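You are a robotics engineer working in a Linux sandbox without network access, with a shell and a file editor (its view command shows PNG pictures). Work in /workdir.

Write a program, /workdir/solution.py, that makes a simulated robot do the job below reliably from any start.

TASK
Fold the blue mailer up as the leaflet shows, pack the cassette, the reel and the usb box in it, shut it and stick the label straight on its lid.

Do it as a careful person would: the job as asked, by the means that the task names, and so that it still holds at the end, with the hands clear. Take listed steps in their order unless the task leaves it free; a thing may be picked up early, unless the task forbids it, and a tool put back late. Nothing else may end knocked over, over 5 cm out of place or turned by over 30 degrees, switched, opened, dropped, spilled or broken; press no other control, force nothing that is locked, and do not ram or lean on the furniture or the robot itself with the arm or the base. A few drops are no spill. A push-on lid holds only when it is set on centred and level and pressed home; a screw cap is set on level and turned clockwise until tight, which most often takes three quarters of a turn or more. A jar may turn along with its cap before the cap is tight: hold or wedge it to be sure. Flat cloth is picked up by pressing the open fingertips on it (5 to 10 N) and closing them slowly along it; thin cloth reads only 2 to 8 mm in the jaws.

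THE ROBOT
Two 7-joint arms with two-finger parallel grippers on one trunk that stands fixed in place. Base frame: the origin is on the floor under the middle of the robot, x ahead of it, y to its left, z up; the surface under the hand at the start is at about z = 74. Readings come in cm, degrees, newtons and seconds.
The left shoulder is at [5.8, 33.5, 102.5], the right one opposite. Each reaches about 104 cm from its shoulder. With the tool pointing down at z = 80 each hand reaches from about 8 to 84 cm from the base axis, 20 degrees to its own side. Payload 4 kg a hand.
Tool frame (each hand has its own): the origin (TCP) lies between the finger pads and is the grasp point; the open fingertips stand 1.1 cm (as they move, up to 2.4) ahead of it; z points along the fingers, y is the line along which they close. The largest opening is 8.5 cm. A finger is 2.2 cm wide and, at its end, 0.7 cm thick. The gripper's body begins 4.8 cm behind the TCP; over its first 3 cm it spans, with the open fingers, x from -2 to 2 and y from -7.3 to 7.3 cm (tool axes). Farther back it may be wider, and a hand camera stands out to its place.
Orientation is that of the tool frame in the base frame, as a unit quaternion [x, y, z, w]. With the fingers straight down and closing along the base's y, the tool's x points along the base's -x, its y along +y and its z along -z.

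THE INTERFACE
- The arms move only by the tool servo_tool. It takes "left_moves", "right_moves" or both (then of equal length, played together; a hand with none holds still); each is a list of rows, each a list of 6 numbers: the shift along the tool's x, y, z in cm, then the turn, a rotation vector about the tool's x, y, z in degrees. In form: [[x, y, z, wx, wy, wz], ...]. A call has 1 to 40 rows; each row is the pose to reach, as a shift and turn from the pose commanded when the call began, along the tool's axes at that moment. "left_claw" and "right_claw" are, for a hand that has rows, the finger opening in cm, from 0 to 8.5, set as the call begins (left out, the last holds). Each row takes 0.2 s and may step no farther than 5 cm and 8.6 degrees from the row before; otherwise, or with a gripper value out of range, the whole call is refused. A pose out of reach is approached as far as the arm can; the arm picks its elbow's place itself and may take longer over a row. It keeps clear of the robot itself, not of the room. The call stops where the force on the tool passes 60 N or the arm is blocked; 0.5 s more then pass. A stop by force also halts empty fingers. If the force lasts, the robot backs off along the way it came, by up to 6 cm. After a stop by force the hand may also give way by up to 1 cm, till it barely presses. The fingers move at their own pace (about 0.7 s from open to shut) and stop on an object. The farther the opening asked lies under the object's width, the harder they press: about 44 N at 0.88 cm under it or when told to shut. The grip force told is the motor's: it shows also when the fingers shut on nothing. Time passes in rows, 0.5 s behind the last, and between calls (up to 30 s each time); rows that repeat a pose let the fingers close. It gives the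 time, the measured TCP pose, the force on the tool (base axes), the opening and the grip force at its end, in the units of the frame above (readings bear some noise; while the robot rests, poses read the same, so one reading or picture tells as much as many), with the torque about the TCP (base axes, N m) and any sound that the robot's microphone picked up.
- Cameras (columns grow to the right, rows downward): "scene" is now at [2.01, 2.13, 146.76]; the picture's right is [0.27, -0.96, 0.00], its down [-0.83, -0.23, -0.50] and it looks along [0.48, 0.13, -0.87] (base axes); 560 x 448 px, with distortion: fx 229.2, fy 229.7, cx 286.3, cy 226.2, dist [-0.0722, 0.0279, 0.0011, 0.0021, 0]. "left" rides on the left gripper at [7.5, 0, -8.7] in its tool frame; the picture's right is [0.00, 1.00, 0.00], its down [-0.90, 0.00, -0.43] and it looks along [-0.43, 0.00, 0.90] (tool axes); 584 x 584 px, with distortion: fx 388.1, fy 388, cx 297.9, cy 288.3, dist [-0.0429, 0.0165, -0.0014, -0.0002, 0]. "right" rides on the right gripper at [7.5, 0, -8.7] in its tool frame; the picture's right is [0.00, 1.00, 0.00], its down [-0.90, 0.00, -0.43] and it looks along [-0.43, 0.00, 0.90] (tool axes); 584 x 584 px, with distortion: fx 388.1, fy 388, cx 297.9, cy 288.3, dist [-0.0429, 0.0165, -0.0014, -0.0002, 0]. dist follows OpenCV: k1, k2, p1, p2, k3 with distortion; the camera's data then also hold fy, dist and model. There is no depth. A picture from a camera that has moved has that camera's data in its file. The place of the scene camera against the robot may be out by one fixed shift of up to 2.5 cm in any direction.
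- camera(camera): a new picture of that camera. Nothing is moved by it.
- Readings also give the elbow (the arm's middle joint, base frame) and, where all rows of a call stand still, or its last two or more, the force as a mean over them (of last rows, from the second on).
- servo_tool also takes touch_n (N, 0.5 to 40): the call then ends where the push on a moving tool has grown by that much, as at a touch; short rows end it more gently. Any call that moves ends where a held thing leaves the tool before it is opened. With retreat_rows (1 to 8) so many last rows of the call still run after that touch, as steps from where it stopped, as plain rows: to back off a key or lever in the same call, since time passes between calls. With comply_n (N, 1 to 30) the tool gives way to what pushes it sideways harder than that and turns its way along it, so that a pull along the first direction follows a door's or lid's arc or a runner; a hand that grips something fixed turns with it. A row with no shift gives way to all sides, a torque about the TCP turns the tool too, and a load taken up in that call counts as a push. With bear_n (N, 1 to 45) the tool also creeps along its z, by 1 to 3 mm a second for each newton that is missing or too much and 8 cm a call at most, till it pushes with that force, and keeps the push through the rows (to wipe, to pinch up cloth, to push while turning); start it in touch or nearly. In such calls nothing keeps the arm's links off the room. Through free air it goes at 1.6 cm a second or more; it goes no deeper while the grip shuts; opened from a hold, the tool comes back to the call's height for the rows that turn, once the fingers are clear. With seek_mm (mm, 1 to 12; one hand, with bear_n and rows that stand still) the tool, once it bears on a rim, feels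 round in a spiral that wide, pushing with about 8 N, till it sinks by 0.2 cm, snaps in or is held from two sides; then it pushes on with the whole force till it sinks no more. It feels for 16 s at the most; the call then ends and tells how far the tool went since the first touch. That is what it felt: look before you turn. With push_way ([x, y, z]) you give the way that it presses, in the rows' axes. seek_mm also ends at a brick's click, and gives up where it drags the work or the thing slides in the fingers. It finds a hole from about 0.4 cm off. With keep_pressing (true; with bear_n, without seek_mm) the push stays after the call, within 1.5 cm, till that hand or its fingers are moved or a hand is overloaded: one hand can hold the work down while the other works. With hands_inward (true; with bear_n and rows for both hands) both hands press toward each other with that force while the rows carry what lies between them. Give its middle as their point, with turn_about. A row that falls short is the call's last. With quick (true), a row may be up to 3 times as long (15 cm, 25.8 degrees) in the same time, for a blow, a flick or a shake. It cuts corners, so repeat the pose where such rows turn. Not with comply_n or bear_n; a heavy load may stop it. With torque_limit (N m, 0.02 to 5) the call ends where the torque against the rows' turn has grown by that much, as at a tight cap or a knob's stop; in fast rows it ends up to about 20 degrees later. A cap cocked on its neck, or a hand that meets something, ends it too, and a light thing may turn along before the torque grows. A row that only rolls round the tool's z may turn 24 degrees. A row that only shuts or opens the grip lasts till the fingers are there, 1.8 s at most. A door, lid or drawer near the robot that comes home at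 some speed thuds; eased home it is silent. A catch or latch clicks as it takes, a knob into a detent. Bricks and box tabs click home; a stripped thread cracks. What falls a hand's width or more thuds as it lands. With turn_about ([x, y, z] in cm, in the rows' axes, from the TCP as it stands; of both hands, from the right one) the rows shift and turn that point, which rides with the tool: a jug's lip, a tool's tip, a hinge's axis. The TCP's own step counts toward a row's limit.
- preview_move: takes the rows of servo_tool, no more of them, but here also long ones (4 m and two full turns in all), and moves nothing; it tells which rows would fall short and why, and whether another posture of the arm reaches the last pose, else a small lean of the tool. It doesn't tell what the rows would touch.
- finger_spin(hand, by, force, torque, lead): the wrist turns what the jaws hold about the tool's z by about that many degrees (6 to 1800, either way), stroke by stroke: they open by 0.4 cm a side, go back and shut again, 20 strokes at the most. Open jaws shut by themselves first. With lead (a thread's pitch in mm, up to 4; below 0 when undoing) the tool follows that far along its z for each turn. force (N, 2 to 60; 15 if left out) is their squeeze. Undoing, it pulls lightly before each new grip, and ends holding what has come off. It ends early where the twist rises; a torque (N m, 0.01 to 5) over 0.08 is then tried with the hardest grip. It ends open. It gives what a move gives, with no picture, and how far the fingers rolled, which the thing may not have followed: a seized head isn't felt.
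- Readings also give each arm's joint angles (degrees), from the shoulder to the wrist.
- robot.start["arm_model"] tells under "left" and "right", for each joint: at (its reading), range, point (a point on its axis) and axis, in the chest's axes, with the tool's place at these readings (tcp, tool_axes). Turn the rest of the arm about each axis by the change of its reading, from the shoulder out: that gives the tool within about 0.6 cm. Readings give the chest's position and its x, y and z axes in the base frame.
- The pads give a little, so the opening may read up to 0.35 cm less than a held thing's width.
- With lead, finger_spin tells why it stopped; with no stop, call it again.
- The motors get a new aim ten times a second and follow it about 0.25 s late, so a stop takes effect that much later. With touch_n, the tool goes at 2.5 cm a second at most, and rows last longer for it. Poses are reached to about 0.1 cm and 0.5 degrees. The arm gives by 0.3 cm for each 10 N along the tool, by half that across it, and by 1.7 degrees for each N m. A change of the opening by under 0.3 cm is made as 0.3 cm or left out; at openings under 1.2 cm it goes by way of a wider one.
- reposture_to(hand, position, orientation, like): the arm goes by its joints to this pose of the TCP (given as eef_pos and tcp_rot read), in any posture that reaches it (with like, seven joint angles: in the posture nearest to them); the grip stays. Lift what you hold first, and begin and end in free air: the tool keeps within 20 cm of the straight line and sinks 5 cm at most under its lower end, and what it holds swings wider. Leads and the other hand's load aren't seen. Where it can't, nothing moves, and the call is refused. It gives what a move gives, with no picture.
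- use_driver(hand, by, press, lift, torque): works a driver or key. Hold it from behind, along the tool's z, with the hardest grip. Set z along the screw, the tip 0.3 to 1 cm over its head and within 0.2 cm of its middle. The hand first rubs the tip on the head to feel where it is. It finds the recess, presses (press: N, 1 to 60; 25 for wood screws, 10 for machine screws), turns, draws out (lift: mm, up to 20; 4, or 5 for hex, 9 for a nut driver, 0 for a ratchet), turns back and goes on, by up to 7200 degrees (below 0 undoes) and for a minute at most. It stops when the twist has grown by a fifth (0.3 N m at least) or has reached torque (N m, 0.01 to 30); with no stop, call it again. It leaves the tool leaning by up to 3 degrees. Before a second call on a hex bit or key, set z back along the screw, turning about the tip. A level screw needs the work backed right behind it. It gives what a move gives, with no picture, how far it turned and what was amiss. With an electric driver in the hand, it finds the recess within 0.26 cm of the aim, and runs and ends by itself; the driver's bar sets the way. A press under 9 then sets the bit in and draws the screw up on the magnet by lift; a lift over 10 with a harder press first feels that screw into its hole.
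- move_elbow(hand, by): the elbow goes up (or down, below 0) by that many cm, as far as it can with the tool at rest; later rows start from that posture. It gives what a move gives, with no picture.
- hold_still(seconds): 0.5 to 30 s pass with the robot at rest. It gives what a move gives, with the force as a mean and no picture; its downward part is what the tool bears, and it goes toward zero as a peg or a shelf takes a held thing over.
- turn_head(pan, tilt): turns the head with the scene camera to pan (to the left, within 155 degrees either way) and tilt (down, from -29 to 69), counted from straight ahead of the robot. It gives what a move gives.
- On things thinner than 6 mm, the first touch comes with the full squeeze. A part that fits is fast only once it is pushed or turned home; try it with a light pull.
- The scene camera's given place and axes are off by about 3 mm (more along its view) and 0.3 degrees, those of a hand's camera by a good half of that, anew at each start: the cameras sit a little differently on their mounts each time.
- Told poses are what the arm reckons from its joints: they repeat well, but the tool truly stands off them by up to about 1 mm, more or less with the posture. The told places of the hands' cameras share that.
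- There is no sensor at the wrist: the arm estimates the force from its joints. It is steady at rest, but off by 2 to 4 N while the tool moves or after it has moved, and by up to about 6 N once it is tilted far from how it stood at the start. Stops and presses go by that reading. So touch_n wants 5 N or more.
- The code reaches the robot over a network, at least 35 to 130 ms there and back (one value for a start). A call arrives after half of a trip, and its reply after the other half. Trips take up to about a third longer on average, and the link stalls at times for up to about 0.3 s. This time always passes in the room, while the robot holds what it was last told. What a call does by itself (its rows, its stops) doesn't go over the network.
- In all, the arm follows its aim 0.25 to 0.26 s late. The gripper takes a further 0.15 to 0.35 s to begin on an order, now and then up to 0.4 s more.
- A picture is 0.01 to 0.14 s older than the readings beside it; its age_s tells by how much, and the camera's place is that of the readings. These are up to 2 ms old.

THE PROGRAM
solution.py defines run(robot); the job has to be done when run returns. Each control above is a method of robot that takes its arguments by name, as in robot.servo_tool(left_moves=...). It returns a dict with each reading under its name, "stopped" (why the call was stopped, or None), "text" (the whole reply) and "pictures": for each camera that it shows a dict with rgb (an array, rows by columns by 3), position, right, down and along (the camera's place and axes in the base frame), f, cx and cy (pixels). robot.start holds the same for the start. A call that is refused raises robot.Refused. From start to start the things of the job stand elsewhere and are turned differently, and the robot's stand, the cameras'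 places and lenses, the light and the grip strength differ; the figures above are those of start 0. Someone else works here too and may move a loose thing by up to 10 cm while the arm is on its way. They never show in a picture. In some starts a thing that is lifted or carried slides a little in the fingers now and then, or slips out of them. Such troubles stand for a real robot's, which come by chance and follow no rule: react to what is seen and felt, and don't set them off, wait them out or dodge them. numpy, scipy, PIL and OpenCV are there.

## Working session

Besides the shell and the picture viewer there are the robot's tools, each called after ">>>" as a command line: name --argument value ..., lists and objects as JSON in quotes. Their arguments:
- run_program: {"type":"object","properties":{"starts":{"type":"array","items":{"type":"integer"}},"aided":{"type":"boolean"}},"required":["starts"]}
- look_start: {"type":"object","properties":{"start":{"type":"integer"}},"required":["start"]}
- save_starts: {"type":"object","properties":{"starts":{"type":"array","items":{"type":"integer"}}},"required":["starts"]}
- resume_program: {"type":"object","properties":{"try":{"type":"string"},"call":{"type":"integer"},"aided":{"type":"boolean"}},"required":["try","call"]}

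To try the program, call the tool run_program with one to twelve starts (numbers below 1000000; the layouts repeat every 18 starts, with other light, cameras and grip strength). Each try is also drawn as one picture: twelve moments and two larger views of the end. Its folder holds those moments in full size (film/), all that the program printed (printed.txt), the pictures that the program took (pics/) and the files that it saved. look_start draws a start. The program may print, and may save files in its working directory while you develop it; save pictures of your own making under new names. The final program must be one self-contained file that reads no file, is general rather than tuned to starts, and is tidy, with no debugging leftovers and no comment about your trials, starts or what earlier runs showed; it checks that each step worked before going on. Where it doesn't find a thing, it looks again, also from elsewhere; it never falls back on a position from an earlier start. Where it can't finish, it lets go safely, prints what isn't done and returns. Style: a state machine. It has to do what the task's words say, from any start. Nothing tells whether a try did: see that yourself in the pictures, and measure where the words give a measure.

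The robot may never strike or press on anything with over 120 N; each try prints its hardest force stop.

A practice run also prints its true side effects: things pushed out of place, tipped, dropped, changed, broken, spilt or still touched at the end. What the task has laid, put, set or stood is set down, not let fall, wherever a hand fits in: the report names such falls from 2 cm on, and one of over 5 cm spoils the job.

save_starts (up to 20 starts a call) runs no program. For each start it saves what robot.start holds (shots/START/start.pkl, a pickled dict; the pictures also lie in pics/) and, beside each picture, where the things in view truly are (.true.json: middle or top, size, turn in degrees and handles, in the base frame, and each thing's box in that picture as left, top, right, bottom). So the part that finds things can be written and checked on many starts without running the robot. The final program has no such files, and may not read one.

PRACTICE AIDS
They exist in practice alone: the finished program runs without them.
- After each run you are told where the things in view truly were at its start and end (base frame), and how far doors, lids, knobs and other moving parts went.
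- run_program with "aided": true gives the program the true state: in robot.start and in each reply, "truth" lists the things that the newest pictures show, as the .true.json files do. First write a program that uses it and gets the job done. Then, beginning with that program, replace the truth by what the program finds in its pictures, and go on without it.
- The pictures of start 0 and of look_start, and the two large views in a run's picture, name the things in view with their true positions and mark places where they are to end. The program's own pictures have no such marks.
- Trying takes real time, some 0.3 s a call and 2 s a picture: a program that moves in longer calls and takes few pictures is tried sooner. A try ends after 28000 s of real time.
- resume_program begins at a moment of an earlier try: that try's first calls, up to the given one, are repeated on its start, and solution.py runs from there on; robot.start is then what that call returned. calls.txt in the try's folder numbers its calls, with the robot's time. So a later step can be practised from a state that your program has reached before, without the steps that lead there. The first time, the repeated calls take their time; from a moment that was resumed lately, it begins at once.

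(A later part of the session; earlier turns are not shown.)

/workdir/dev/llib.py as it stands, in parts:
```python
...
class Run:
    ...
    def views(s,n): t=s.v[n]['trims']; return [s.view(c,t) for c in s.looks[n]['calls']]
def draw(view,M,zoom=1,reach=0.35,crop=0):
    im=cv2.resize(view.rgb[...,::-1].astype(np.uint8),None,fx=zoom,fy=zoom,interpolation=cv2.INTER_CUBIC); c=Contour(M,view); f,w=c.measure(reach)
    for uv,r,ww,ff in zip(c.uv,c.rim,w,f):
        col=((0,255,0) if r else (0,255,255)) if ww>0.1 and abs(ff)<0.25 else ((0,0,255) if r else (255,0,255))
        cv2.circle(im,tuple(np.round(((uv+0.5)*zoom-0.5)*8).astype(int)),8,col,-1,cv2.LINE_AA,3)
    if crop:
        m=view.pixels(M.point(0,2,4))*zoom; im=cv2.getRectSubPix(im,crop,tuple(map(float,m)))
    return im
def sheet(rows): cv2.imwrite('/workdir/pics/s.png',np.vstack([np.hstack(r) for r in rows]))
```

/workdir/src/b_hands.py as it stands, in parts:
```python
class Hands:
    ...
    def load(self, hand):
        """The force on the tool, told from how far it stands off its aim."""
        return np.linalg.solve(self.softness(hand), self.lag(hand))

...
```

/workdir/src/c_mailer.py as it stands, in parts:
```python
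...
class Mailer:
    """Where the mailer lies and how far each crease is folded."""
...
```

```bash
cd /workdir/src; sed -n 290,515p h_job.py; cat x_hook.py dev.sh mk.sh sub.py
```

```text
        return self.roll_side, hand

    def make_room(self):
        """move the tray so that the left hand gets at its side"""
        if not self.off_place(self.places[1], 1.6):
            return self.square, 'left'
        self.shift('right', self.places[1].folded(self.mailer.folds))
        return self.make_room,

    def pack(self):
        """pack the cassette, the reel and the usb box"""
        b, M = self.hands, self.mailer
        todo = [name for name in PACKING if name not in self.packed]
        if not todo:
            return self.tuck,
        name = todo[0]
        if name not in self.items or not self.scene:
            self.find_items()
            return self.pack,
        x, layer = PACKING[name]
        pitch, extra = self.take(name)
        middle = M.point(x, 0.35, CARD + (layer + 1) * ITEM_HEIGHT + extra)
        p, R = holding(middle, M.yaw - 90, pitch, 0, name)
        start, over = b.aim['right'], (vec(*p[:2], TABLE + 12) + M.way(0, -pitch / 12), R)
        b.go('right', (start[0] + 3.5 * UP, start[1]), self.beside(start, 4), self.beside(over, 5), self.beside(over, 9.6), over, (p + 1.5 * UP, R), step=3)
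        self.set_down((p, R))
        self.packed.append(name)
        if name == 'usb box':
            R = M.tool(0, -4)
            b.go('right', M.tip_at(x, 0.35, 3.2, R))
            b.go('right', M.tip_at(1.2, 0.35, 3.2, R), claw=0, rest=3)
            b.go('right', M.tip_at(1.2, 0.35, 1, R), M.tip_at(-1.7, 0.35, 1, R), M.tip_at(-0.7, 0.35, 1, R), step=1.5)
        b.go('right', (b.aim['right'][0] - 9 * R[:, 2], R))
        self.look()
        return self.pack,

    def tuck(self):
        """fold the lid's tuck flap"""
        b, M = self.hands, self.mailer
        now = M.folds['tuck']
        if now > 52:
            return self.wing, 'right'

        def pinch(a, out=0.0):
            S = M.folded({'tuck': a})
            P = S.frame('tuck')[0]
            R = facing(-P[:, 0] * math.cos(0.4) - P[:, 1] * math.sin(0.4), P[:, 1])
            return S.point(5.2, 25.3, CARD / 2, 'tuck') - (tip_length(0.3) + out) * R[:, 2], R
        self.grip_wall('left')
        b.go('right', M.tip_at(18, 2, 20, M.tool(40, 0, 180)), pinch(now, 6), pinch(now), claw=3.5)
        b.go('right', pinch(now), claw=0, rest=3)
        b.go('right', *map(pinch, np.arange(now + 7, 110, 7)), pinch(110))
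        b.wait(5)
        b.go('right', *map(pinch, np.linspace(110, 68, 6)))
        b.go('right', pinch(68), claw=2.5, rest=3)
        b.go('right', pinch(68, 6), pinch(68, 11))
        self.leave_wall('left')
        self.look({'tuck': 64})
        return self.tuck,

    def wing(self, hand):
        """fold the lid's wings"""
        b, M, s = self.hands, self.mailer, SIDE[hand]
        wing = f'{hand} wing'
        now = M.folds[wing]
        if now > 92:
            return (self.wing, 'left') if hand == 'right' else (self.shut,)
        out, up, front = (M.frame('lid')[0] * (s, 1, 1)).T
        R = facing(-0.857 * out - 0.214 * front - 0.469 * up, up)
        y = np.sign(R[:, 1] @ front)

        def sweep(a, reach, w, gap=0.0):
            S = M.folded({wing: a})
            n = R.T @ S.frame(wing)[0][:, 2]
            return S.face_push(wing, (8.18 + reach) * s, 18.2, R, gap + 1.1 * abs(n[0]), tip=vec(0, y * (w / 2 + 0.7 * (n[1] * y > 0)), tip_length(w)))
        away = lambda p: (p + 12 * out + 9 * front + 3 * UP, M.tool(40 * s, 0, 90 + 90 * s))
        self.grip_wall(other(hand))
        p, _ = sweep(now, 4.6, 5.6, 2.5 if now < 45 else 1)
        b.go(hand, away(p), (p + 3.5 * out + UP, R), (p, R), claw=5.6)
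        b.go(hand, *[sweep(a, ramp(a, (45, 100), (4.6, 4.2)), 5.6) for a in np.arange(now, 108, 14)], sweep(114, 4.2, 5.6))
        closing = [(128, 3.8, 4), (143, 3.4, 2.4), (158, 3.2, 1.3)]
        for a, reach, w in closing:
            b.go(hand, sweep(a, reach, w), claw=w, rest=1)
        b.wait(6)
        for a, reach, w in closing[1::-1]:
            b.go(hand, sweep(a, reach, w), claw=w)
        p, _ = sweep(90, 4.2, 5.6)
        b.go(hand, sweep(110, 4.2, 5.6), (p, R), (p + 5 * out, R), away(p), claw=5.6)
        self.leave_wall(other(hand))
        self.look({wing: 101})
        return self.wing, hand

    def shut(self):
        """shut the lid with its flaps inside"""
        b, M = self.hands, self.mailer
        now = M.folds['lid']
        if now + M.folds['back'] > 177:
            return self.fetch_label,

        def straddle(lid, up=0.0):
            S = M.folded({'lid': lid, 'tuck': ramp(lid, (35, 53), (107, 123))})
            R = M.tool(0, -ramp(lid, (-12, 30, 60), (-7, 8, 22)), 180)
            across = R[:, 1] * np.sign(R[:, 1] @ M.way(0, -1))
            back, fore = S.frame('lid')[0], S.frame('tuck')[0]
            a, c = (S.point(0, 23.06, CARD / 2, 'lid') - P[:, 2] * CARD / 2 for P in (back, fore))
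            down = np.linalg.lstsq(np.array([back[:, 1], fore[:, 1]]).T, 4.7 * across - (c - a), rcond=None)[0][0]
            return a - down * back[:, 1] + across * 4.7 / 2 - (tip_length(4.7) + up) * R[:, 2], R

        def push(lid, w):
            R = M.tool(0, -ramp(lid, (65, 85), (22, 0)), 180)
            return M.folded({'lid': lid}).face_push('lid', 0, 19.4, R, tip=vec(0, np.sign(R[:, 1] @ M.way(0, 1)) * w / 2, tip_length(w)))
        R = M.tool(-38, 24, 90)
        stop = lambda gap, z=2.5: (M.point(0, 5.8 + gap, z) - R @ corner(R, M.way(0, -1)), R)
        around = [M.tip_at(-20, 0, 20, M.tool(-25, 0, 0)), M.tip_at(-15, 10, 17, M.tool(-35, 15, 70)), M.tip_at(-7, 11, 9, R), stop(3.5, 4), stop(1.5)]
        p, Rp = straddle(now - 3, 5.5)
        b.go('right', (p + M.way(14, -3, 2), M.tool(15, 0, 180)), (p, Rp), straddle(now - 3, 3), claw=4.7)
        b.go('right', straddle(now - 3), step=1)
        b.go('right', *map(straddle, np.arange(now + 2, 33, 5)), straddle(max(now, 35)))
        b.go('left', *around)
        b.go('left', stop(-0.1), step=1, rest=1)
        for lid in 41, 49, 54, 58, 62, 66:
            b.go('right', straddle(lid))
        b.go('right', push(66, 5.8), claw=5.8, rest=2)
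        b.go('right', push(69, 5.8), push(72, 5.8))
        b.go('right', push(72, 7), claw=7, rest=2)
        b.go('right', *[push(lid, 7) for lid in (76, 80, 83, 86, 90, 92)], b.pushing('right', push(92, 7), -10 * UP), rest=1)
        b.wait(6)
        p, Rp = push(90, 7)
        b.go('right', (p + 5 * UP, Rp), (p + M.way(10, 0, 12), Rp))
        b.go('left', *around[::-1])
        self.look({'lid': 90, 'tuck': 88})
        return self.shut,

    def by_feeder(self):
        return label_grip(vec(48, max(self.mailer.y + 8, 0), TABLE + 19), -85, self.skew)

    def fetch_label(self):
        """take the label off the feeder"""
        b = self.hands
        self.go_home()
        found = self.table.label_place(self.view('scene')) or self.table.label
        if not found:
            raise Failed('the label was not found')
        b.go('left', viewing('left', found[0], 34, (0, -8), -135), rest=1)
        middle, yaw, score = fit_slab([self.view('left')], LABEL, 0, found[0], 3, found[1] + np.arange(-15, 16, 5))
        if score < 0.45:
            raise Failed('the label was not seen on the feeder')
        self.skew = float(np.clip(-100 - yaw, -8, 0))
        grip = lambda up, out=0.0: label_grip(middle + up * UP, yaw, self.skew, out=out)
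        b.both([b.raised('left', 32), HOME['left']], [self.by_feeder(), grip(10, 4.5), grip(0.4, 4.5)], (0, 2.6))
        b.go('right', grip(0.4), step=2, rest=1)
        b.go('right', grip(0.7), claw=0, rest=5)
        b.go('right', grip(8), step=0.7)
        b.go('right', grip(10), self.by_feeder(), step=2, rest=1)
        if fit_slab([self.view('scene')], LABEL, 0, middle, 0.6, [yaw])[2] > 0.3:
            raise Failed('the label stayed on the feeder')
        return self.lay_label,

    def label_on_lid(self):
        """Where the left hand's camera sees the label on the lid, against where it belongs: shift, turn and score."""
        M = self.mailer
        middle, yaw, score = fit_slab([self.view('left')], LABEL, 0, M.point(*LABEL_AT), 2.4, M.yaw + np.arange(-20, 21, 4))
        return middle - M.point(*LABEL_AT), yaw - M.yaw, score

    def lay_label(self):
        """lay the label straight on the lid"""
        b, M = self.hands, self.mailer
        middle, yaw = M.point(*LABEL_AT), M.yaw
        grip = lambda up, roll=0.0, out=0.0: label_grip(middle + (0.9 + up) * UP, yaw, self.skew, roll, out)
        eye = viewing('left', middle, 26, (-6, 10), -120)
        b.both([eye], [grip(9), grip(9, 20)], step=3, rest=3)
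        for _ in range(3):
            b.go('right', grip(6, 20), step=2)
            b.go('right', grip(1, 20), grip(0.4, 10), grip(0), step=0.6, rest=2)
            off, turned, score = self.label_on_lid()
            if score < 0.3 or (np.linalg.norm(off) < 0.35 and abs(turned) < 2):
                break
            b.go('right', grip(1, 20), grip(6, 20), step=1)
            middle, yaw = middle - off, yaw - turned
        R = M.tool(-20, 5, 0)
        on = M.tip_at(1, 0.5, LABEL_AT[2], R)
        b.go('left', (on[0] + 8 * UP, R), (on[0] + 2 * UP, R))
        b.go('left', on, b.pushing('left', on, -8 * UP), step=1, rest=2)
        b.go('right', grip(0.6), claw=1.2, rest=4)
        b.go('right', grip(0.6, 0, 5), step=0.7)
        b.go('right', grip(10, 0, 8))
        self.let_go('left', (on[0] + 10 * UP, R))
        self.look()
        return self.rub_label,

    def rub_label(self):
        """rub the label down"""
        b, M = self.hands, self.mailer
        left, right, (x, _, z) = M.tool(-35, 0), M.tool(35, 0), LABEL_AT
        on = M.tip_at(-6, 0, z, left)
        b.go('left', (on[0] + 5 * UP, left), (on[0] + UP, left), b.pushing('left', on, -14 * UP), step=2, rest=1)
        for y in 0, 1.8, -1.8, 3.5, -3.5:
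            start, end = (M.tip_at(x + dx, y, z, right) for dx in (-4.3, 4.6))
            b.go('right', (start[0] + 2 * UP, right), start, *[b.pushing('right', pose, -7 * UP) for pose in (start, start, end, end)], (end[0] + 2 * UP, right), step=1.2)
        b.go('right', b.raised('right', 16))
        self.let_go('left', (on[0] + 10 * UP, left))
        self.look({'lid': 90})
        b.go('left', viewing('left', M.point(*LABEL_AT), 26, (-6, 10), -120), rest=1)
        off, turned, score = self.label_on_lid()
        self.go_home()
        if score < 0.3 or np.linalg.norm(off) > 1 or abs(turned) > 5:
            print('Not done: the label does not lie straight in its place on the lid.')
        return None


def run(robot):
    job = Job(robot)
    state, visits = (job.survey,), Counter()
    while state:
        step, *args = state
        visits[state] += 1
        if visits[state] > (14 if step in (job.arrange, job.pack) else 5):
            print(f'Not done: {step.__doc__}, and all that comes after it.')
            return
        try:
            state = step(*args)
        except (Failed, robot.Refused) as trouble:
            print(f'Trying to {step.__doc__}: {trouble}')
            job.back_off()
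            if job.mailer:
                job.look()


# ---- development hook: logs, truth comparison, resume
import pickle, zlib, base64, sys, time, traceback
OPT = dict(override=True, stop=None, resume=None, fails=2)
NAMES = {'back wall': 'back', 'front wall': 'front', 'tuck flap': 'tuck'}
for _h in SIDE:
    NAMES.update({f'{_h} outer wall': f'{_h} outer', f'{_h} wall top': f'{_h} top', f'{_h} inner wall': f'{_h} inner', f'{_h} lid wing': f'{_h} wing'})
PIV = {'back': (0, 5.65), 'front': (0, -5.65), 'left outer': (-9.32, 0), 'right outer': (9.32, 0)}
def short(n): return ''.join(w[0] for w in n.split()).upper() if ' ' in n else n
def true_mailer(T, old):
    m = T['blue mailer']; src = [(0, 0)]; dst = [m['centre'][:2]]
    for n, q in PIV.items():
        if n in T: src.append(q); dst.append(T[n]['pivot'][:2])
    src = np.array(src, float); dst = np.array(dst, float)
    s = src - src.mean(0); d = dst - dst.mean(0); a0 = math.radians(m['yaw'])
    a = math.degrees(math.atan2((s[:, 0] * d[:, 1] - s[:, 1] * d[:, 0]).sum() + 60 * math.sin(a0), (s * d).sum() + 60 * math.cos(a0)))
    c = dst.mean(0) - turn(UP, a)[:2, :2] @ src.mean(0)
    return Mailer(c[0], c[1], wrap(a, old.yaw), {**old.folds, **{n: t['now'] for n, t in T.items() if n in PANELS and 'now' in t}})
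class Spy:
    def __init__(s, robot, first):
        s.robot, s.start, s.Refused, s.n, s.servo, s.T, s.when, s.lines, s.t, s.job = robot, robot.start, robot.Refused, first, first, {}, {}, [], 0, None
    def log(s, *a): s.lines.append(' '.join(map(str, a)))
    def fresh(s, since): return {k: v for k, v in s.T.items() if s.when[k] >= since}
    def __getattr__(s, name):
        def call(**k):
            f = sys._getframe(1); chain = []
            while f:
                if f.f_code.co_name in Job.__dict__ or f.f_code.co_name in Worker.__dict__: chain.append(f'{f.f_code.co_name}:{f.f_lineno}')
                f = f.f_back
            s.n += 1
            try: r = getattr(s.robot, name)(**k)
            except s.Refused as e: s.log(' ', s.n, name, 'REFUSED', e); raise
            was = dict(s.T)
            for t in r.get('truth') or []:
                n = t['name'].replace('blue mailer ', ''); n = NAMES.get(n, n); s.T[n] = t; s.when[n] = s.n
            if name != 'camera' and 'left_eef_pos' in r:
                s.servo, s.t = s.n, r['time_s']; j = lambda v, d=0: ','.join(f'{x:.{d}f}' for x in v)
                hs = [h for h in SIDE if h + '_moves' in k or np.linalg.norm(r[h + '_wrist_force']) > 8 or k.get('hand') == h]
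                ch = ' '.join(f"{short(n)}={t['now']:.0f}" for n, t in s.T.items() if 'now' in t and n in was and abs(t['now'] - was[n]['now']) > 1.5)
                ch += ''.join(f" {short(n)}@{j(t['centre'], 1)},{t.get('yaw')}t{t.get('tilt')}" for n, t in s.T.items() if n not in PANELS and 'centre' in t and n in was
                              and (np.linalg.norm(vec(*t['centre']) - was[n]['centre']) > 0.25 or abs(t.get('yaw', 0) - was[n].get('yaw', 0)) > 1.5))
                s.log(' ', s.n, f'{s.t:.0f}s', '<'.join(chain[:2]), ' '.join(f"{h[0]}[{j(r[h + '_eef_pos'], 1)}]F[{j(r[h + '_wrist_force'])}]w{r[h + '_gripper_width']:.1f}" for h in hs),
                      '|', ch, r['stopped'] or '', ' '.join(re.findall('heard.*|.*out of reach.*', r['text']))[:150])
                s.joints.append((s.n, r['left_joint angles'], r['right_joint angles']))
            return r
        return call
real_run = run
def run(robot):
    res = OPT['resume'] and pickle.loads(zlib.decompress(base64.b64decode(OPT['resume'])))
    spy = Spy(robot, res['call'] if res else 0); spy.joints = []; spy.fails = 0; looks, states, G = [], [], globals()
    view0, find0, init0, items0 = Worker.view, G['find_mailer'], Worker.__init__, Worker.find_items
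    def init(self, robot):
        init0(self, robot); spy.job = self
    def view(self, camera):
        v = view0(self, camera); v.call = spy.n; looks.append(dict(kind='view', call=spy.n, camera=camera, balls=v.balls, trims={k: t.copy() for k, t in self.trims.items()}, by=sys._getframe(1).f_code.co_name, T=spy.fresh(spy.n))); return v
    def find(views, guess, changed, *a, **k):
        t0 = time.process_time(); err = None
        try: M = find0(views, guess, changed, *a, **k)
        except Failed as e: M, err = guess, e
        T = spy.fresh(views[0].call); pack = lambda m: (m.x, m.y, m.yaw, dict(m.folds))
        rec = dict(kind='look', calls=[v.call for v in views], guess=pack(guess), changed=dict(changed), found=pack(M), T=T, state=states[-1]['state'] if states else None); looks.append(rec)
        line = f'LOOK {views[0].call} {M.x:.1f},{M.y:.1f},{M.yaw:.1f} ' + ' '.join(f'{short(n)}={a:.0f}' for n, a in M.folds.items() if abs(a) > 0.6) + f' cpu{time.process_time() - t0:.1f} {err or ""}'
        if 'blue mailer' in T:
            W = true_mailer(T, M); rec['true'] = pack(W)
            bad = {n: W.folds[n] - M.folds[n] for n in PANELS if abs(W.folds[n] - M.folds[n]) > 2.5}
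            line += f' || off {W.x - M.x:.2f},{W.y - M.y:.2f},{W.yaw - M.yaw:.1f} ' + ' '.join(f'{short(n)}{d:+.0f}' for n, d in bad.items())
            if OPT['override'] and (err or max(abs(W.x - M.x), abs(W.y - M.y), abs(W.yaw - M.yaw) / 4) > 0.3 or any(abs(d) > 5 for d in bad.values())):
                M, err, line = W, None, line + ' OVERRIDE'
        spy.log(line)
        if err: raise err
        return M
    def find_items(self):
        n0 = spy.n; items0(self); T = spy.fresh(n0)
        spy.log('ITEMS', *[f"{short(n)}:{m[0]:.1f},{m[1]:.1f},{a:.0f}" + (f"(off {T[n]['centre'][0] - m[0]:.1f},{T[n]['centre'][1] - m[1]:.1f},{wrap(T[n]['yaw'] - a, 0, 180) * (n != 'reel'):.0f})" if n in T else '') for n, (m, a) in self.items.items()])
    Worker.__init__, Worker.view, G['find_mailer'], Worker.find_items = init, view, find, find_items
    def save():
        open('log.txt', 'w').write('\n'.join(spy.lines) + '\n'); pickle.dump(dict(looks=looks, states=states, joints=spy.joints, T=spy.T), open('dev.pkl', 'wb'))
    def traced(name, fn):
        def step(self, *args):
            if res and not states:
                self.trims.update(res['trims']); self.mailer = Mailer(*res['mailer']); self.table = Table.__new__(Table); self.table.__dict__.update(pickle.loads(zlib.decompress(res['table'])))
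                self.places = self.table.places(); self.__dict__.update(res['rest']); states.append(res)
                self.scene = self.view('scene') if res['state'][0] == 'arrange' else None
                return (getattr(self, res['state'][0]), *res['state'][1:])
            M = self.mailer
            states.append(dict(call=spy.servo, state=(name, *args), trims={k: t.copy() for k, t in self.trims.items()}, mailer=M and (M.x, M.y, M.yaw, dict(M.folds)), table=self.table and zlib.compress(pickle.dumps(self.table.__dict__)),
                               rest=pickle.loads(pickle.dumps({k: v for k, v in self.__dict__.items() if k not in ('hands', 'trims', 'mailer', 'table', 'places', 'scene')}))))
            spy.log('STATE', len(states) - 1, name, *args, f'call {spy.servo} t {spy.t:.0f}'); save()
            if OPT['stop'] and ' '.join((name, *args)).startswith(OPT['stop']): return None
            try: return fn(self, *args)
            except (Failed, robot.Refused) as e:
                spy.log('FAILED', e); spy.fails += 1
                if spy.fails > OPT['fails']: print(e); return None
                raise
        step.__doc__ = fn.__doc__; step.__name__ = name
        return step
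    for name, fn in list(Job.__dict__.items()):
        if callable(fn) and fn.__doc__ and fn.__doc__[0].islower(): setattr(Job, name, traced(name, fn))
    try: real_run(spy)
    except Exception: spy.log(traceback.format_exc()); print(traceback.format_exc()[-400:])
    finally: save()
#!/bin/sh
# usage: dev.sh "override=True, stop='pack'" [run folder, state index]   builds solution.py with the hook
cd /workdir/src && python3 - "$@" <<'P'
import sys,pickle,zlib,base64
s=f'OPT.update({sys.argv[1]})\n'
if len(sys.argv)>2:
    st=pickle.load(open(f'/workdir/runs/{sys.argv[2]}/dev.pkl','rb'))['states'][int(sys.argv[3])]
    s+=f"OPT['resume'] = {base64.b64encode(zlib.compress(pickle.dumps(st))).decode()!r}\n"; print('resume at call',st['call'],st['state'])
open('x_opt.py','w').write(s)
P
./mk.sh x_hook.py x_opt.py
#!/bin/sh
# usage: mk.sh [dev file...]  (joined after the program)
cd /workdir/src && cat a_base.py b_hands.py c_mailer.py d_sight.py e_table.py f_plan.py g_body.py h_job.py "$@" > ../solution.py && python3 -m py_compile ../solution.py
def sub(f,*pairs):
    f='/workdir/src/'+f; s=open(f).read()
    for a,b in pairs:
        if isinstance(a,tuple): a=s[s.index(a[0]):s.index(a[1],s.index(a[0]))] if a[1] else s[s.index(a[0]):]
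        assert a in s,(f,a)
        s=s.replace(a,b)
    open(f,'w').write(s)
```

```bash
cd /workdir; for r in runs/047_start30 runs/047_start42; do ls $r; ls $r/pics | wc -l; ls $r/pics | head -8; ls $r/pics | tail -8; done; cat dev/llib.py; cat src/fake2.py; head -30 runs/047_start42/calls.txt
```

```text
calls.txt
dev.pkl
film
film.png
log.txt
pics
printed.txt
solution.py
266
000_left.json
000_left.png
000_right.json
000_right.png
000_scene.json
000_scene.png
006_scene.json
006_scene.png
490_right.json
490_right.png
495_scene.json
495_scene.png
497_right.json
497_right.png
499_right.json
499_right.png
calls.txt
dev.pkl
film
film.png
log.txt
pics
printed.txt
solution.py
256
000_left.json
000_left.png
000_right.json
000_right.png
000_scene.json
000_scene.png
006_scene.json
006_scene.png
548_scene.json
548_scene.png
549_left.json
549_left.png
550_right.json
550_right.png
552_left.json
552_left.png
import pickle, glob, time, sys, os, json
from PIL import Image
for f in ('a_base','b_hands','c_mailer','d_sight','e_table','f_plan'):
    exec(compile(open(f'/workdir/src/{f}.py').read(), f, 'exec'))
def short(n): return ''.join(w[0] for w in n.split()).upper() if ' ' in n else n
class Run:
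    def __init__(s,name):
        s.dir=f'/workdir/runs/{name}'; s.name=name; s.d=pickle.load(open(s.dir+'/dev.pkl','rb')); s.v={r['call']:r for r in s.d['looks'] if r['kind']=='view'}
        s.looks={r['calls'][0]:r for r in s.d['looks'] if r['kind']=='look'}
    def view(s,call,trims=None):
        r=s.v[call]; f=f"{s.dir}/pics/{call:03d}_{r['camera']}"; pic=json.load(open(f+'.json')); pic['rgb']=np.array(Image.open(f+'.png').convert('RGB'))
        return View(r['camera'],pic,r['balls'],trims or r['trims'])
    def views(s,n): t=s.v[n]['trims']; return [s.view(c,t) for c in s.looks[n]['calls']]
def draw(view,M,zoom=1,reach=0.35,crop=0):
    im=cv2.resize(view.rgb[...,::-1].astype(np.uint8),None,fx=zoom,fy=zoom,interpolation=cv2.INTER_CUBIC); c=Contour(M,view); f,w=c.measure(reach)
    for uv,r,ww,ff in zip(c.uv,c.rim,w,f):
        col=((0,255,0) if r else (0,255,255)) if ww>0.1 and abs(ff)<0.25 else ((0,0,255) if r else (255,0,255))
        cv2.circle(im,tuple(np.round(((uv+0.5)*zoom-0.5)*8).astype(int)),8,col,-1,cv2.LINE_AA,3)
    if crop:
        m=view.pixels(M.point(0,2,4))*zoom; im=cv2.getRectSubPix(im,crop,tuple(map(float,m)))
    return im
def sheet(rows): cv2.imwrite('/workdir/pics/s.png',np.vstack([np.hstack(r) for r in rows]))
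"""Runs the whole state machine on a kinematic stand-in: python3 fake2.py LAYOUT [state names to report]"""
import sys, pickle, runpy, types, inspect, numpy as np
sys.path.insert(0,'/workdir/src')
from fake import *
import os; ENV=os.environ.get('ENV')
class Fake2(Fake):
    def __init__(s,G,n):
        L=pickle.load(open('/workdir/dev/layouts.pkl','rb'))[n]; Fake.__init__(s,G,n,G['Mailer'](*L['M'])); s.L=L; T=L['T']; s.grip={'left':0,'right':0}
        s.items={k:(np.array([*T[k]['centre'][:2],T[k]['centre'][2]+.8]),T[k]['yaw']) for k in G['ITEMS']}; s.quiet=False
        s.leaf=T.get('leaflet') or dict(centre={6:[73,55,87],7:[78,50,87]}[n],yaw=-90)
    def reply(s):
        r=Fake.reply(s)
        for h in s.arm: r[h+'_elbow']=s.arm[h].fk(s.q[h])[2][3]; r[h+'_grip_force']=20
        for h in s.arm:
            if s.w[h]==0.3: r[h+'_gripper_width']=0.9
        r['text']='heard: click'; return r
    def note(s,k,v):
        if ENV and not (k[1] in ('FENCE','FEEDER','LEAFLET','UNREACHED','near','far','joint','pole','table','reel','usb box','cassette') or (s.M.folds['lid']>80 and k[0]!='hands' and s.pose['right'][0][1]>s.M.y)): return
        Fake.note(s,k,v)
    def turn_head(s,**k): return {}
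    def reposture_to(s,hand,position,orientation,like):
        s.pose[hand]=np.array(position),Rot.from_quat(orientation).as_matrix(); s.q[hand]=s.arm[hand].ik(*s.pose[hand],np.radians(like))[0]; return s.reply()
    def extra(s,h,W,names):
        G=s.G; t=s.L['table']; T=s.L['T']; out={}
        def box(c,yaw,half): d=abs((W-c)@G['turn'](G['UP'],yaw))-half; return np.linalg.norm(d.clip(0),axis=1)+np.minimum(d.max(1),0)
        out['FENCE']=box(np.array([t['far']+1,t['right']+100,74]),0,np.array([1,100,11.3]))
        out['FEEDER']=box(np.array(T['label feeder']['centre']),T['label feeder']['yaw'],np.array([6,5.9,3.75]))
        P=(W-[*s.leaf['centre'][:2],74])@G['turn'](G['UP'],s.leaf['yaw']); u=unit([11.65,27.5]); a=(P[:,1]+9.65)*u[0]+P[:,2]*u[1]; n=(P[:,1]+9.65)*u[1]-P[:,2]*u[0]
        d=abs(np.c_[P[:,0],a-15,n-1.5])-[21,15,1.5]; out['LEAFLET']=np.linalg.norm(d.clip(0),axis=1)+np.minimum(d.max(1),0)
        for k,(m,yaw) in s.job.items.items(): out[k]=box(m-[0,0,.8],yaw,np.array([*G['ITEMS'][k].max(0),.8]))+(0.8 if k=='reel' else 0)
        for k,d in out.items(): i=d.argmin(); s.note((h,k,names[i].replace('pad','tip')),d[i])
def main(n,only):
    G=runpy.run_path('/workdir/solution.py')['Job'].survey.__globals__; f=Fake2(G,n); Mailer=G['Mailer']; Job=G['Job']; Hands=G['Hands']
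    for name in('tip_at','face_push','edge_push'):
        def wrapf(fn):
            def g(self,*a,**k):
                r=fn(self,*a,**k); f.states[tuple(np.round(r[0],2))]=self; return r
            return g
        setattr(Mailer,name,wrapf(getattr(Mailer,name)))
    old=Hands.pushing
    def pushing(self,hand,pose,force):
        r=old(self,hand,pose,force); f.give[hand][tuple(np.round(r[0],2))]=r[0]-pose[0]; return r
    Hands.pushing=pushing; Hands.load=lambda self,h: -12*unit(self.aim[h][0]*[1,1,0]*0+[f.job.mailer.x,f.job.mailer.y,0]-self.aim[h][0]*[1,1,0])
    move=Hands.move
    def moved(self,*a,**k):
        fr=[x for x in inspect.stack(0) if x.function in Job.__dict__]; name=fr[0].function if fr else '?'
        f.check=not only or any(x.function in only for x in fr)
        r=move(self,*a,**k)
        sub=[x for x in inspect.stack(0) if x.function in G['Worker'].__dict__]
        if f.check: f.report(f"{name}{'>'+sub[-1].function if sub else ''}:{fr[0].lineno if fr else ''}")
        f.log={}; return r
    Hands.move=moved
    def survey(self):
        f.job=self; self.go_home(); self.mailer=f.M; t=G['Table'].__new__(G['Table']); t.__dict__.update(f.L['table']); self.table=t; t.label_place=lambda v:t.label; self.places=t.places(); return self.arrange,
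    def find_items(self):
        self.go_home(); self.items={k:v for k,v in f.items.items() if k not in self.packed}; self.scene=1
    Job.survey=survey; Job.find_items=find_items; Job.view=lambda self,c:1
    def find(views,guess,changed): f.M=guess; return guess
    look=Job.look
    def looked(self,expected=None): f.M=self.mailer.folded(expected or {}); look(self,expected)
    Job.look=looked; G['find_mailer']=find
    G['fit_item']=lambda views,name,near,reach:(*f.job.items[name],1)
    G['fit_slab']=lambda views,o,th,near,reach,yaws:(near,float(np.median(yaws)),0 if reach==0.6 else 1)
    run=G.get('real_run',G['run']); run(f); print('time',round(f.t))
if __name__=='__main__':
    for n in sys.argv[1].split(','): print('LAYOUT',n); main(int(n),sys.argv[2:])
1 1.2 s turn_head
2 3.2 s servo_tool
3 5.2 s servo_tool
4 7.3 s servo_tool
5 7.4 s camera
6 11.8 s servo_tool
7 11.9 s camera
8 15.2 s servo_tool
9 15.3 s camera
10 17.9 s servo_tool
11 20.5 s servo_tool
12 20.6 s camera
13 23.9 s servo_tool
14 23.9 s camera
15 26.9 s servo_tool
16 29.2 s servo_tool
17 30.1 s servo_tool
18 30.9 s servo_tool
19 30.9 s camera
20 34.4 s servo_tool
21 34.5 s camera
22 38.3 s servo_tool
23 38.4 s camera
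24 41.5 s servo_tool
25 41.6 s camera
26 44.3 s servo_tool
27 44.4 s camera
28 45.7 s servo_tool
29 52.5 s servo_tool
30 54.7 s servo_tool
```

```bash
cd /workdir; ls runs/047_start30/pics/*.png | xargs -n1 basename | tr '\n' ' '; echo; python3 -c "
import pickle
d=pickle.load(open('runs/047_start30/dev.pkl','rb'))
print([(r['call'],r['camera'][0]) for r in d['looks'] if r['kind']=='view'])"; tail -3 runs/047_start30/calls.txt; cat runs/047_start30/pics/006_scene.json
```

```text
000_left.png 000_right.png 000_scene.png 006_scene.png 008_left.png 011_left.png 015_right.png 017_right.png 023_scene.png 025_right.png 028_right.png 030_right.png 034_right.png 049_scene.png 051_right.png 065_scene.png 072_scene.png 073_left.png 074_right.png 076_right.png 085_scene.png 086_left.png 087_right.png 091_scene.png 093_right.png 096_right.png 098_right.png 100_right.png 104_right.png 119_scene.png 135_scene.png 136_left.png 137_right.png 152_scene.png 153_left.png 154_right.png 166_scene.png 167_left.png 168_right.png 179_scene.png 180_left.png 181_right.png 189_scene.png 190_left.png 191_right.png 199_scene.png 200_left.png 201_right.png 209_scene.png 210_left.png 211_right.png 219_scene.png 220_left.png 221_right.png 229_scene.png 230_left.png 231_right.png 239_scene.png 240_left.png 241_right.png 251_scene.png 252_left.png 253_right.png 262_scene.png 263_left.png 264_right.png 270_scene.png 271_left.png 272_right.png 278_scene.png 279_left.png 280_right.png 302_scene.png 303_left.png 304_right.png 311_scene.png 312_left.png 313_right.png 319_scene.png 320_left.png 321_right.png 330_scene.png 331_left.png 332_right.png 338_scene.png 339_left.png 340_right.png 367_scene.png 368_left.png 369_right.png 371_right.png 380_scene.png 381_left.png 382_right.png 387_scene.png 389_right.png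 391_right.png 396_scene.png 398_right.png 400_right.png 405_scene.png 407_right.png 409_right.png 414_scene.png 416_right.png 418_right.png 423_scene.png 425_right.png 427_right.png 432_scene.png 434_right.png 436_right.png 441_scene.png 443_right.png 445_right.png 450_scene.png 452_right.png 454_right.png 459_scene.png 461_right.png 463_right.png 468_scene.png 470_right.png 472_right.png 477_scene.png 479_right.png 481_right.png 486_scene.png 488_right.png 490_right.png 495_scene.png 497_right.png 499_right.png 
[(5, 's'), (7, 'l'), (9, 'l'), (12, 'r'), (14, 'r'), (19, 's'), (21, 'r'), (23, 'r'), (25, 'r'), (28, 'r'), (40, 's'), (42, 'r'), (53, 's'), (58, 's'), (59, 'l'), (60, 'r'), (62, 'r'), (69, 's'), (70, 'l'), (71, 'r'), (75, 's'), (77, 'r'), (79, 'r'), (81, 'r'), (83, 'r'), (86, 'r'), (98, 's'), (111, 's'), (112, 'l'), (113, 'r'), (126, 's'), (127, 'l'), (128, 'r'), (138, 's'), (139, 'l'), (140, 'r'), (149, 's'), (150, 'l'), (151, 'r'), (158, 's'), (159, 'l'), (160, 'r'), (167, 's'), (168, 'l'), (169, 'r'), (176, 's'), (177, 'l'), (178, 'r'), (185, 's'), (186, 'l'), (187, 'r'), (194, 's'), (195, 'l'), (196, 'r'), (203, 's'), (204, 'l'), (205, 'r'), (214, 's'), (215, 'l'), (216, 'r'), (225, 's'), (226, 'l'), (227, 'r'), (233, 's'), (234, 'l'), (235, 'r'), (241, 's'), (242, 'l'), (243, 'r'), (264, 's'), (265, 'l'), (266, 'r'), (273, 's'), (274, 'l'), (275, 'r'), (281, 's'), (282, 'l'), (283, 'r'), (292, 's'), (293, 'l'), (294, 'r'), (300, 's'), (301, 'l'), (302, 'r'), (328, 's'), (329, 'l'), (330, 'r'), (332, 'r'), (341, 's'), (342, 'l'), (343, 'r'), (348, 's'), (350, 'r'), (352, 'r'), (357, 's'), (359, 'r'), (361, 'r'), (366, 's'), (368, 'r'), (370, 'r'), (375, 's'), (377, 'r'), (379, 'r'), (384, 's'), (386, 'r'), (388, 'r'), (393, 's'), (395, 'r'), (397, 'r'), (402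, 's'), (404, 'r'), (406, 'r'), (411, 's'), (413, 'r'), (415, 'r'), (420, 's'), (422, 'r'), (424, 'r'), (429, 's'), (431, 'r'), (433, 'r'), (438, 's'), (440, 'r'), (442, 'r'), (447, 's'), (449, 'r'), (451, 'r'), (456, 's'), (458, 'r'), (460, 'r')]
459 827.2 s servo_tool
460 827.2 s camera
461 828.6 s servo_tool
{"position": [2.58, 0.42, 147.04], "right": [0.052, -0.9986, 0.0], "down": [-0.8477, -0.0441, -0.5287], "along": [0.5279, 0.0275, -0.8488], "f": 297.2, "cx": 286.3, "cy": 226.2, "fy": 297.8, "dist": [-0.0722, 0.0279, 0.0011, 0.0021, 0], "model": "radial", "age_s": 0.056}
```

```bash
cd /workdir; python3 - <<'P'
s=open('dev/llib.py').read()
s=s.replace("""        s.looks={""","""        s.files=dict(zip(sorted(s.v),[f[:-4] for f in sorted(glob.glob(s.dir+'/pics/*.png'),key=lambda f:int(os.path.basename(f).split('_')[0])) if not os.path.basename(f).startswith('000')]))
        s.looks={""")
s=s.replace("""f=f"{s.dir}/pics/{call:03d}_{r['camera']}";""","""f=s.files[call]; assert f.endswith(r['camera']),(call,f);""")
open('dev/llib.py','w').write(s)
P
grep -h "^LOOK\|^STATE\|FAILED" runs/047_start42/log.txt | cut -c1-230
```

```text
STATE 0 survey call 0 t 0
STATE 1 arrange call 15 t 27
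STATE 2 arrange call 28 t 46
LOOK 33 46.9,-1.1,271.8  cpu0.2  || off 0.05,0.16,-0.1 
STATE 3 arrange call 32 t 62
STATE 4 arrange call 47 t 81
STATE 5 arrange call 60 t 102
STATE 6 arrange call 74 t 125
STATE 7 open_up call 74 t 125
LOOK 88 46.9,-1.1,271.3  cpu0.2  || off 0.03,0.20,-0.2 
STATE 8 open_up call 87 t 156
LOOK 103 46.8,-1.1,270.6  cpu0.2  || off 0.03,0.22,-0.1 
STATE 9 open_up call 102 t 189
LOOK 118 47.6,-1.0,267.0 front=25 cpu0.2  || off 0.03,0.23,-0.1 
STATE 10 open_up call 117 t 220
LOOK 136 47.6,-1.0,265.5 front=28 back=8 cpu0.2  || off 0.04,0.16,-0.2 
STATE 11 open_up call 135 t 256
STATE 12 back_wall call 135 t 256
LOOK 148 46.9,-0.9,263.3 front=26 back=93 lid=-20 LBE=-21 RBE=-23 cpu0.2  || off 0.06,0.20,-0.2 LBE-23 RBE-21 OVERRIDE
STATE 13 back_wall call 147 t 299
STATE 14 front_wall call 147 t 299
LOOK 159 47.5,-0.9,260.0 front=93 back=90 lid=-20 LBE=-44 LFE=-42 LW=1 RO=1 RBE=-43 RFE=-40 RW=1 cpu0.2  || off 0.05,0.14,0.0 RFE-4
STATE 15 front_wall call 158 t 328
STATE 16 ear left front call 158 t 328
LOOK 168 47.6,-1.1,258.9 front=88 back=89 lid=-20 tuck=1 LBE=-44 LFE=88 LW=1 RO=1 RBE=-43 RFE=-43 RW=1 cpu0.2  || off 0.00,0.13,0.0 
STATE 17 ear left front call 167 t 351
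STATE 18 ear left back call 167 t 351
LOOK 177 45.9,-4.4,262.7 front=88 back=91 lid=-19 tuck=1 LBE=81 LFE=88 LW=2 RO=1 RBE=-43 RFE=-43 RW=2 cpu0.3  || off -0.04,0.13,0.1 LBE-45 OVERRIDE
STATE 19 ear left back call 176 t 375
LOOK 186 45.8,-4.4,262.7 front=88 back=82 lid=-20 LBE=89 LFE=87 RBE=-44 RFE=-44 RW=2 cpu0.2  || off 0.06,0.16,0.1 LBE-4
STATE 20 ear left back call 185 t 396
STATE 21 ear right front call 185 t 396
LOOK 195 45.8,-4.4,262.8 front=84 back=82 lid=-19 LBE=89 LFE=87 RBE=-44 RFE=89 RW=2 cpu0.2  || off -0.04,0.17,0.0 LBE-4
STATE 22 ear right front call 194 t 419
STATE 23 ear right back call 194 t 419
LOOK 204 46.0,-4.3,266.3 front=85 back=83 lid=-21 LBE=89 LFE=87 RBE=85 RFE=87 cpu0.2  || off 0.10,0.16,-0.2 LBE-4 RBE-4 RFE-9 OVERRIDE
STATE 24 ear right back call 203 t 441
STATE 25 square right call 203 t 441
LOOK 215 46.0,-4.3,266.4 front=90 back=92 lid=-11 tuck=1 LBE=86 LFE=86 RBE=81 RFE=79 cpu0.2  || off 0.08,0.18,-0.3 
STATE 26 square right call 214 t 468
STATE 27 pry_side right call 214 t 468
LOOK 226 46.0,-4.0,266.2 front=89 back=92 lid=-11 tuck=1 LBE=87 LFE=86 RT=4 RI=15 RBE=81 RFE=78 cpu0.2  || off 0.07,0.17,-0.2 
STATE 28 pry_side right call 225 t 490
STATE 29 raise_side right call 225 t 490
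LOOK 234 46.1,-3.7,266.3 front=84 back=87 lid=-12 tuck=1 LBE=86 LFE=86 RO=35 RT=2 RI=15 RBE=81 RFE=79 cpu0.3  || off -0.00,0.24,-0.3 RFE+8 OVERRIDE
STATE 30 raise_side right call 233 t 506
STATE 31 roll_side right call 233 t 506
LOOK 259 46.5,-3.5,266.6 front=85 back=88 lid=-12 LBE=86 LFE=87 RO=90 RT=92 RI=86 RBE=83 RFE=85 cpu0.3  || off 0.06,0.18,-0.5 RBE+7 RFE+5 OVERRIDE
STATE 32 roll_side right call 258 t 544
STATE 33 make_room call 258 t 544
LOOK 268 47.6,-1.0,-89.6 front=85 back=88 lid=-12 LBE=85 LFE=87 RO=90 RT=91 RI=87 RBE=87 RFE=85 RW=1 cpu0.2  || off 0.04,0.21,-0.4 RFE+4
STATE 34 make_room call 267 t 557
STATE 35 square left call 267 t 557
LOOK 278 47.7,-1.1,-88.9 front=88 back=91 lid=-8 tuck=1 LBE=86 LFE=88 RO=90 RT=91 RI=87 RBE=86 RFE=84 cpu0.2  || off 0.01,0.23,-0.3 RFE+5 OVERRIDE
STATE 36 square left call 277 t 584
STATE 37 pry_side left call 277 t 584
LOOK 289 47.7,-1.2,-88.6 front=88 back=91 lid=-8 tuck=1 LT=4 LI=15 LBE=86 LFE=87 RO=90 RT=89 RI=88 RBE=86 RFE=86 cpu0.2  || off 0.03,0.23,-0.3 
STATE 38 pry_side left call 288 t 606
STATE 39 raise_side left call 288 t 606
LOOK 297 47.7,-1.2,-88.6 front=88 back=91 lid=-8 tuck=1 LO=36 LT=3 LI=16 LBE=86 LFE=87 RO=90 RT=90 RI=88 RBE=86 RFE=85 cpu0.2  || off 0.04,0.24,-0.3 
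STATE 40 raise_side left call 296 t 622
STATE 41 roll_side left call 296 t 622
LOOK 322 47.9,-1.5,-88.7 front=88 back=91 lid=-9 tuck=1 LO=90 LT=93 LI=85 LBE=85 LFE=84 RO=90 RT=90 RI=88 RBE=85 RFE=84 cpu0.2  || off 0.03,0.11,-0.2 LT-7 LI+9 LFE+5 OVERRIDE
STATE 42 roll_side left call 321 t 663
STATE 43 pack call 321 t 663
FAILED the fingers did not get the usb box
LOOK 333 47.9,-1.5,-88.6 front=88 back=90 lid=-9 tuck=1 LO=90 LT=85 LI=93 LBE=85 LFE=85 RO=90 RT=90 RI=89 RBE=84 RFE=83 cpu0.2  || off 0.02,0.12,-0.2 
STATE 44 pack call 332 t 678
STATE 45 pack call 348 t 698
LOOK 362 47.9,-1.3,-88.8 front=88 back=91 lid=-9 tuck=1 LO=90 LT=82 LI=90 LBE=84 LFE=84 RO=90 RT=90 RI=88 RBE=84 RFE=83 cpu0.2  || off 0.02,0.12,-0.0 LT+4 LI+3
STATE 46 pack call 361 t 725
LOOK 375 47.9,-1.3,-88.8 front=88 back=91 lid=-9 tuck=2 LO=90 LT=81 LI=89 LBE=84 LFE=83 RO=90 RT=90 RI=88 RBE=84 RFE=82 cpu0.3  || off 0.00,0.12,0.0 LT+5 LI+4
STATE 47 pack call 374 t 747
LOOK 388 47.9,-1.3,-88.8 front=88 back=91 lid=-10 tuck=2 LO=90 LT=81 LI=89 LBE=84 LFE=82 RO=90 RT=90 RI=88 RBE=84 RFE=82 cpu0.2  || off 0.00,0.13,0.0 LT+5 LI+4 OVERRIDE
STATE 48 pack call 387 t 770
STATE 49 tuck call 387 t 770
LOOK 403 48.0,-1.3,-88.4 front=88 back=90 lid=-7 tuck=60 LO=90 LT=86 LI=94 LBE=84 LFE=82 RO=90 RT=90 RI=89 RBE=84 RFE=82 cpu0.2  || off 0.02,0.12,-0.2 tuck+3
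STATE 50 tuck call 402 t 802
STATE 51 wing right call 402 t 802
LOOK 420 48.0,-1.5,-87.8 front=88 back=90 lid=-8 tuck=59 LO=90 LT=85 LI=93 LBE=84 LFE=82 RO=90 RT=90 RI=88 RBE=84 RFE=83 RW=101 cpu0.3  || off 0.02,0.14,-0.3 tuck+3 LI+3
STATE 52 wing right call 419 t 837
STATE 53 wing left call 419 t 837
LOOK 437 47.9,-1.5,-87.7 front=87 back=90 lid=-7 tuck=58 LO=90 LT=83 LI=92 LBE=84 LFE=82 LW=102 RO=90 RT=90 RI=88 RBE=83 RFE=83 RW=101 cpu0.3  || off 0.01,0.11,-0.2 tuck+3 LI+4
STATE 54 wing left call 436 t 871
STATE 55 shut call 436 t 871
LOOK 459 48.0,-1.5,-87.5 front=84 back=99 lid=83 tuck=96 LO=90 LT=83 LI=93 LBE=85 LFE=81 LW=102 RO=90 RT=90 RI=88 RBE=85 RFE=82 RW=101 cpu0.2  || off -0.89,0.12,-0.1 front+5 back-8 lid+8 tuck-7 LI+4 RI+3 RFE+7 OVERRIDE
STATE 56 shut call 458 t 914
STATE 57 fetch_label call 458 t 914
STATE 58 lay_label call 473 t 940
LOOK 496 47.0,-1.5,-88.0 front=87 back=91 lid=91 tuck=85 LO=89 LT=82 LI=97 LBE=84 LFE=82 LW=102 RO=90 RT=89 RI=91 RBE=85 RFE=86 RW=102 cpu0.2  || off 0.01,0.14,0.0 front+3 tuck+3 LFE+8 RFE+4 OVERRIDE
STATE 59 rub_label call 495 t 979
LOOK 509 49.1,-3.1,-87.8 front=87 back=91 lid=90 tuck=86 LO=100 LT=82 LI=97 LBE=84 LFE=90 LW=102 RO=85 RT=88 RI=91 RBE=85 RFE=89 RW=102 cpu0.2  || off 0.04,-1.00,0.0 front+3 LO-10 RO+4 OVERRIDE
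```

```bash
cd /workdir; grep -h "OVERRIDE" runs/047_start3*/log.txt runs/047_start40/log.txt runs/047_start45/log.txt | sed 's/cpu.*||/||/' | cut -c1-200 | head -50; for r in 30 32 37 40 45; do grep -c ^LOOK runs/047_start$r/log.txt; done
```

```text
LOOK 138 44.0,-2.6,260.4 front=21 back=94 lid=-20 LBE=-19 RBE=-22 || off 0.08,0.14,-0.4 LBE-25 RBE-22 OVERRIDE
LOOK 167 43.6,-6.1,255.8 front=89 back=92 lid=-20 LBE=68 LFE=89 RO=1 RBE=-45 RFE=-43 RW=2 || off 0.04,0.03,0.1 LBE-15 OVERRIDE
LOOK 194 43.8,-6.1,259.3 front=88 back=92 lid=-22 tuck=1 LBE=88 LFE=85 RBE=90 RFE=84 RW=1 || off 0.08,0.09,-0.1 RBE-98 RFE-3 OVERRIDE
LOOK 233 44.0,-5.5,259.6 front=89 back=91 lid=-12 tuck=3 LBE=87 LFE=85 RO=25 RT=7 RI=21 RBE=87 RFE=83 || off -0.01,0.08,0.5 tuck-3 RT+7 RI-4 OVERRIDE
LOOK 241 44.0,-5.5,259.6 front=89 back=90 lid=-12 tuck=1 LBE=87 LFE=85 RO=34 RT=8 RI=22 RBE=86 RFE=85 || off -0.02,0.07,0.2 RT+6 RI-4 OVERRIDE
LOOK 273 45.1,-3.2,-89.8 front=85 back=89 lid=-13 tuck=1 LBE=86 LFE=85 RO=90 RT=91 RI=87 RBE=84 RFE=84 RW=1 || off 0.00,0.11,-0.2 RFE+6 OVERRIDE
LOOK 281 45.2,-3.1,-89.4 front=88 back=90 lid=-13 tuck=1 LBE=85 LFE=85 LW=-1 RO=90 RT=90 RI=89 RBE=84 RFE=86 || off 0.02,0.11,0.2 RBE+5 RFE+3 OVERRIDE
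LOOK 328 45.4,-3.7,-89.3 front=88 back=90 lid=-14 tuck=2 LO=90 LT=92 LI=86 LBE=84 LFE=84 RO=90 RT=90 RI=89 RBE=84 RFE=84 RW=1 || off 0.03,0.08,0.0 LT-5 LI+6 LFE+5 OVERRIDE
LOOK 108 49.0,-1.4,264.1 front=38 || off 0.14,0.10,-0.0 front-13 OVERRIDE
LOOK 126 49.0,-1.5,263.6 front=57 LO=2 RO=2 || off 0.22,0.10,-0.1 front-31 OVERRIDE
LOOK 144 49.0,-1.5,263.4 front=44 LO=2 RO=1 || off 0.19,0.10,-0.2 front-17 OVERRIDE
LOOK 40 46.9,-13.5,271.1  || off -0.04,4.00,-26.5  OVERRIDE
LOOK 180 47.7,-12.4,262.8 front=38 || off -0.00,-0.03,0.2 front-13 OVERRIDE
23
6
9
1
6
```

```bash
cd /workdir; cat > dev/show.py <<'P'
import sys; exec(open('/workdir/dev/llib.py').read())
rows=[]
for a in sys.argv[1:]:
    name,n,*w=a.split(':'); r=Run(name); L=r.looks[int(n)]; M=Mailer(*L[w[0] if w else 'true'])
    rows.append([draw(v,M,1.8 if v.camera=='scene' else 1,crop=(520,400)) for v in r.views(int(n))])
sheet(rows)
P
python3 dev/show.py 047_start42:177 047_start42:322 047_start42:459
```

```text
(no output)
```

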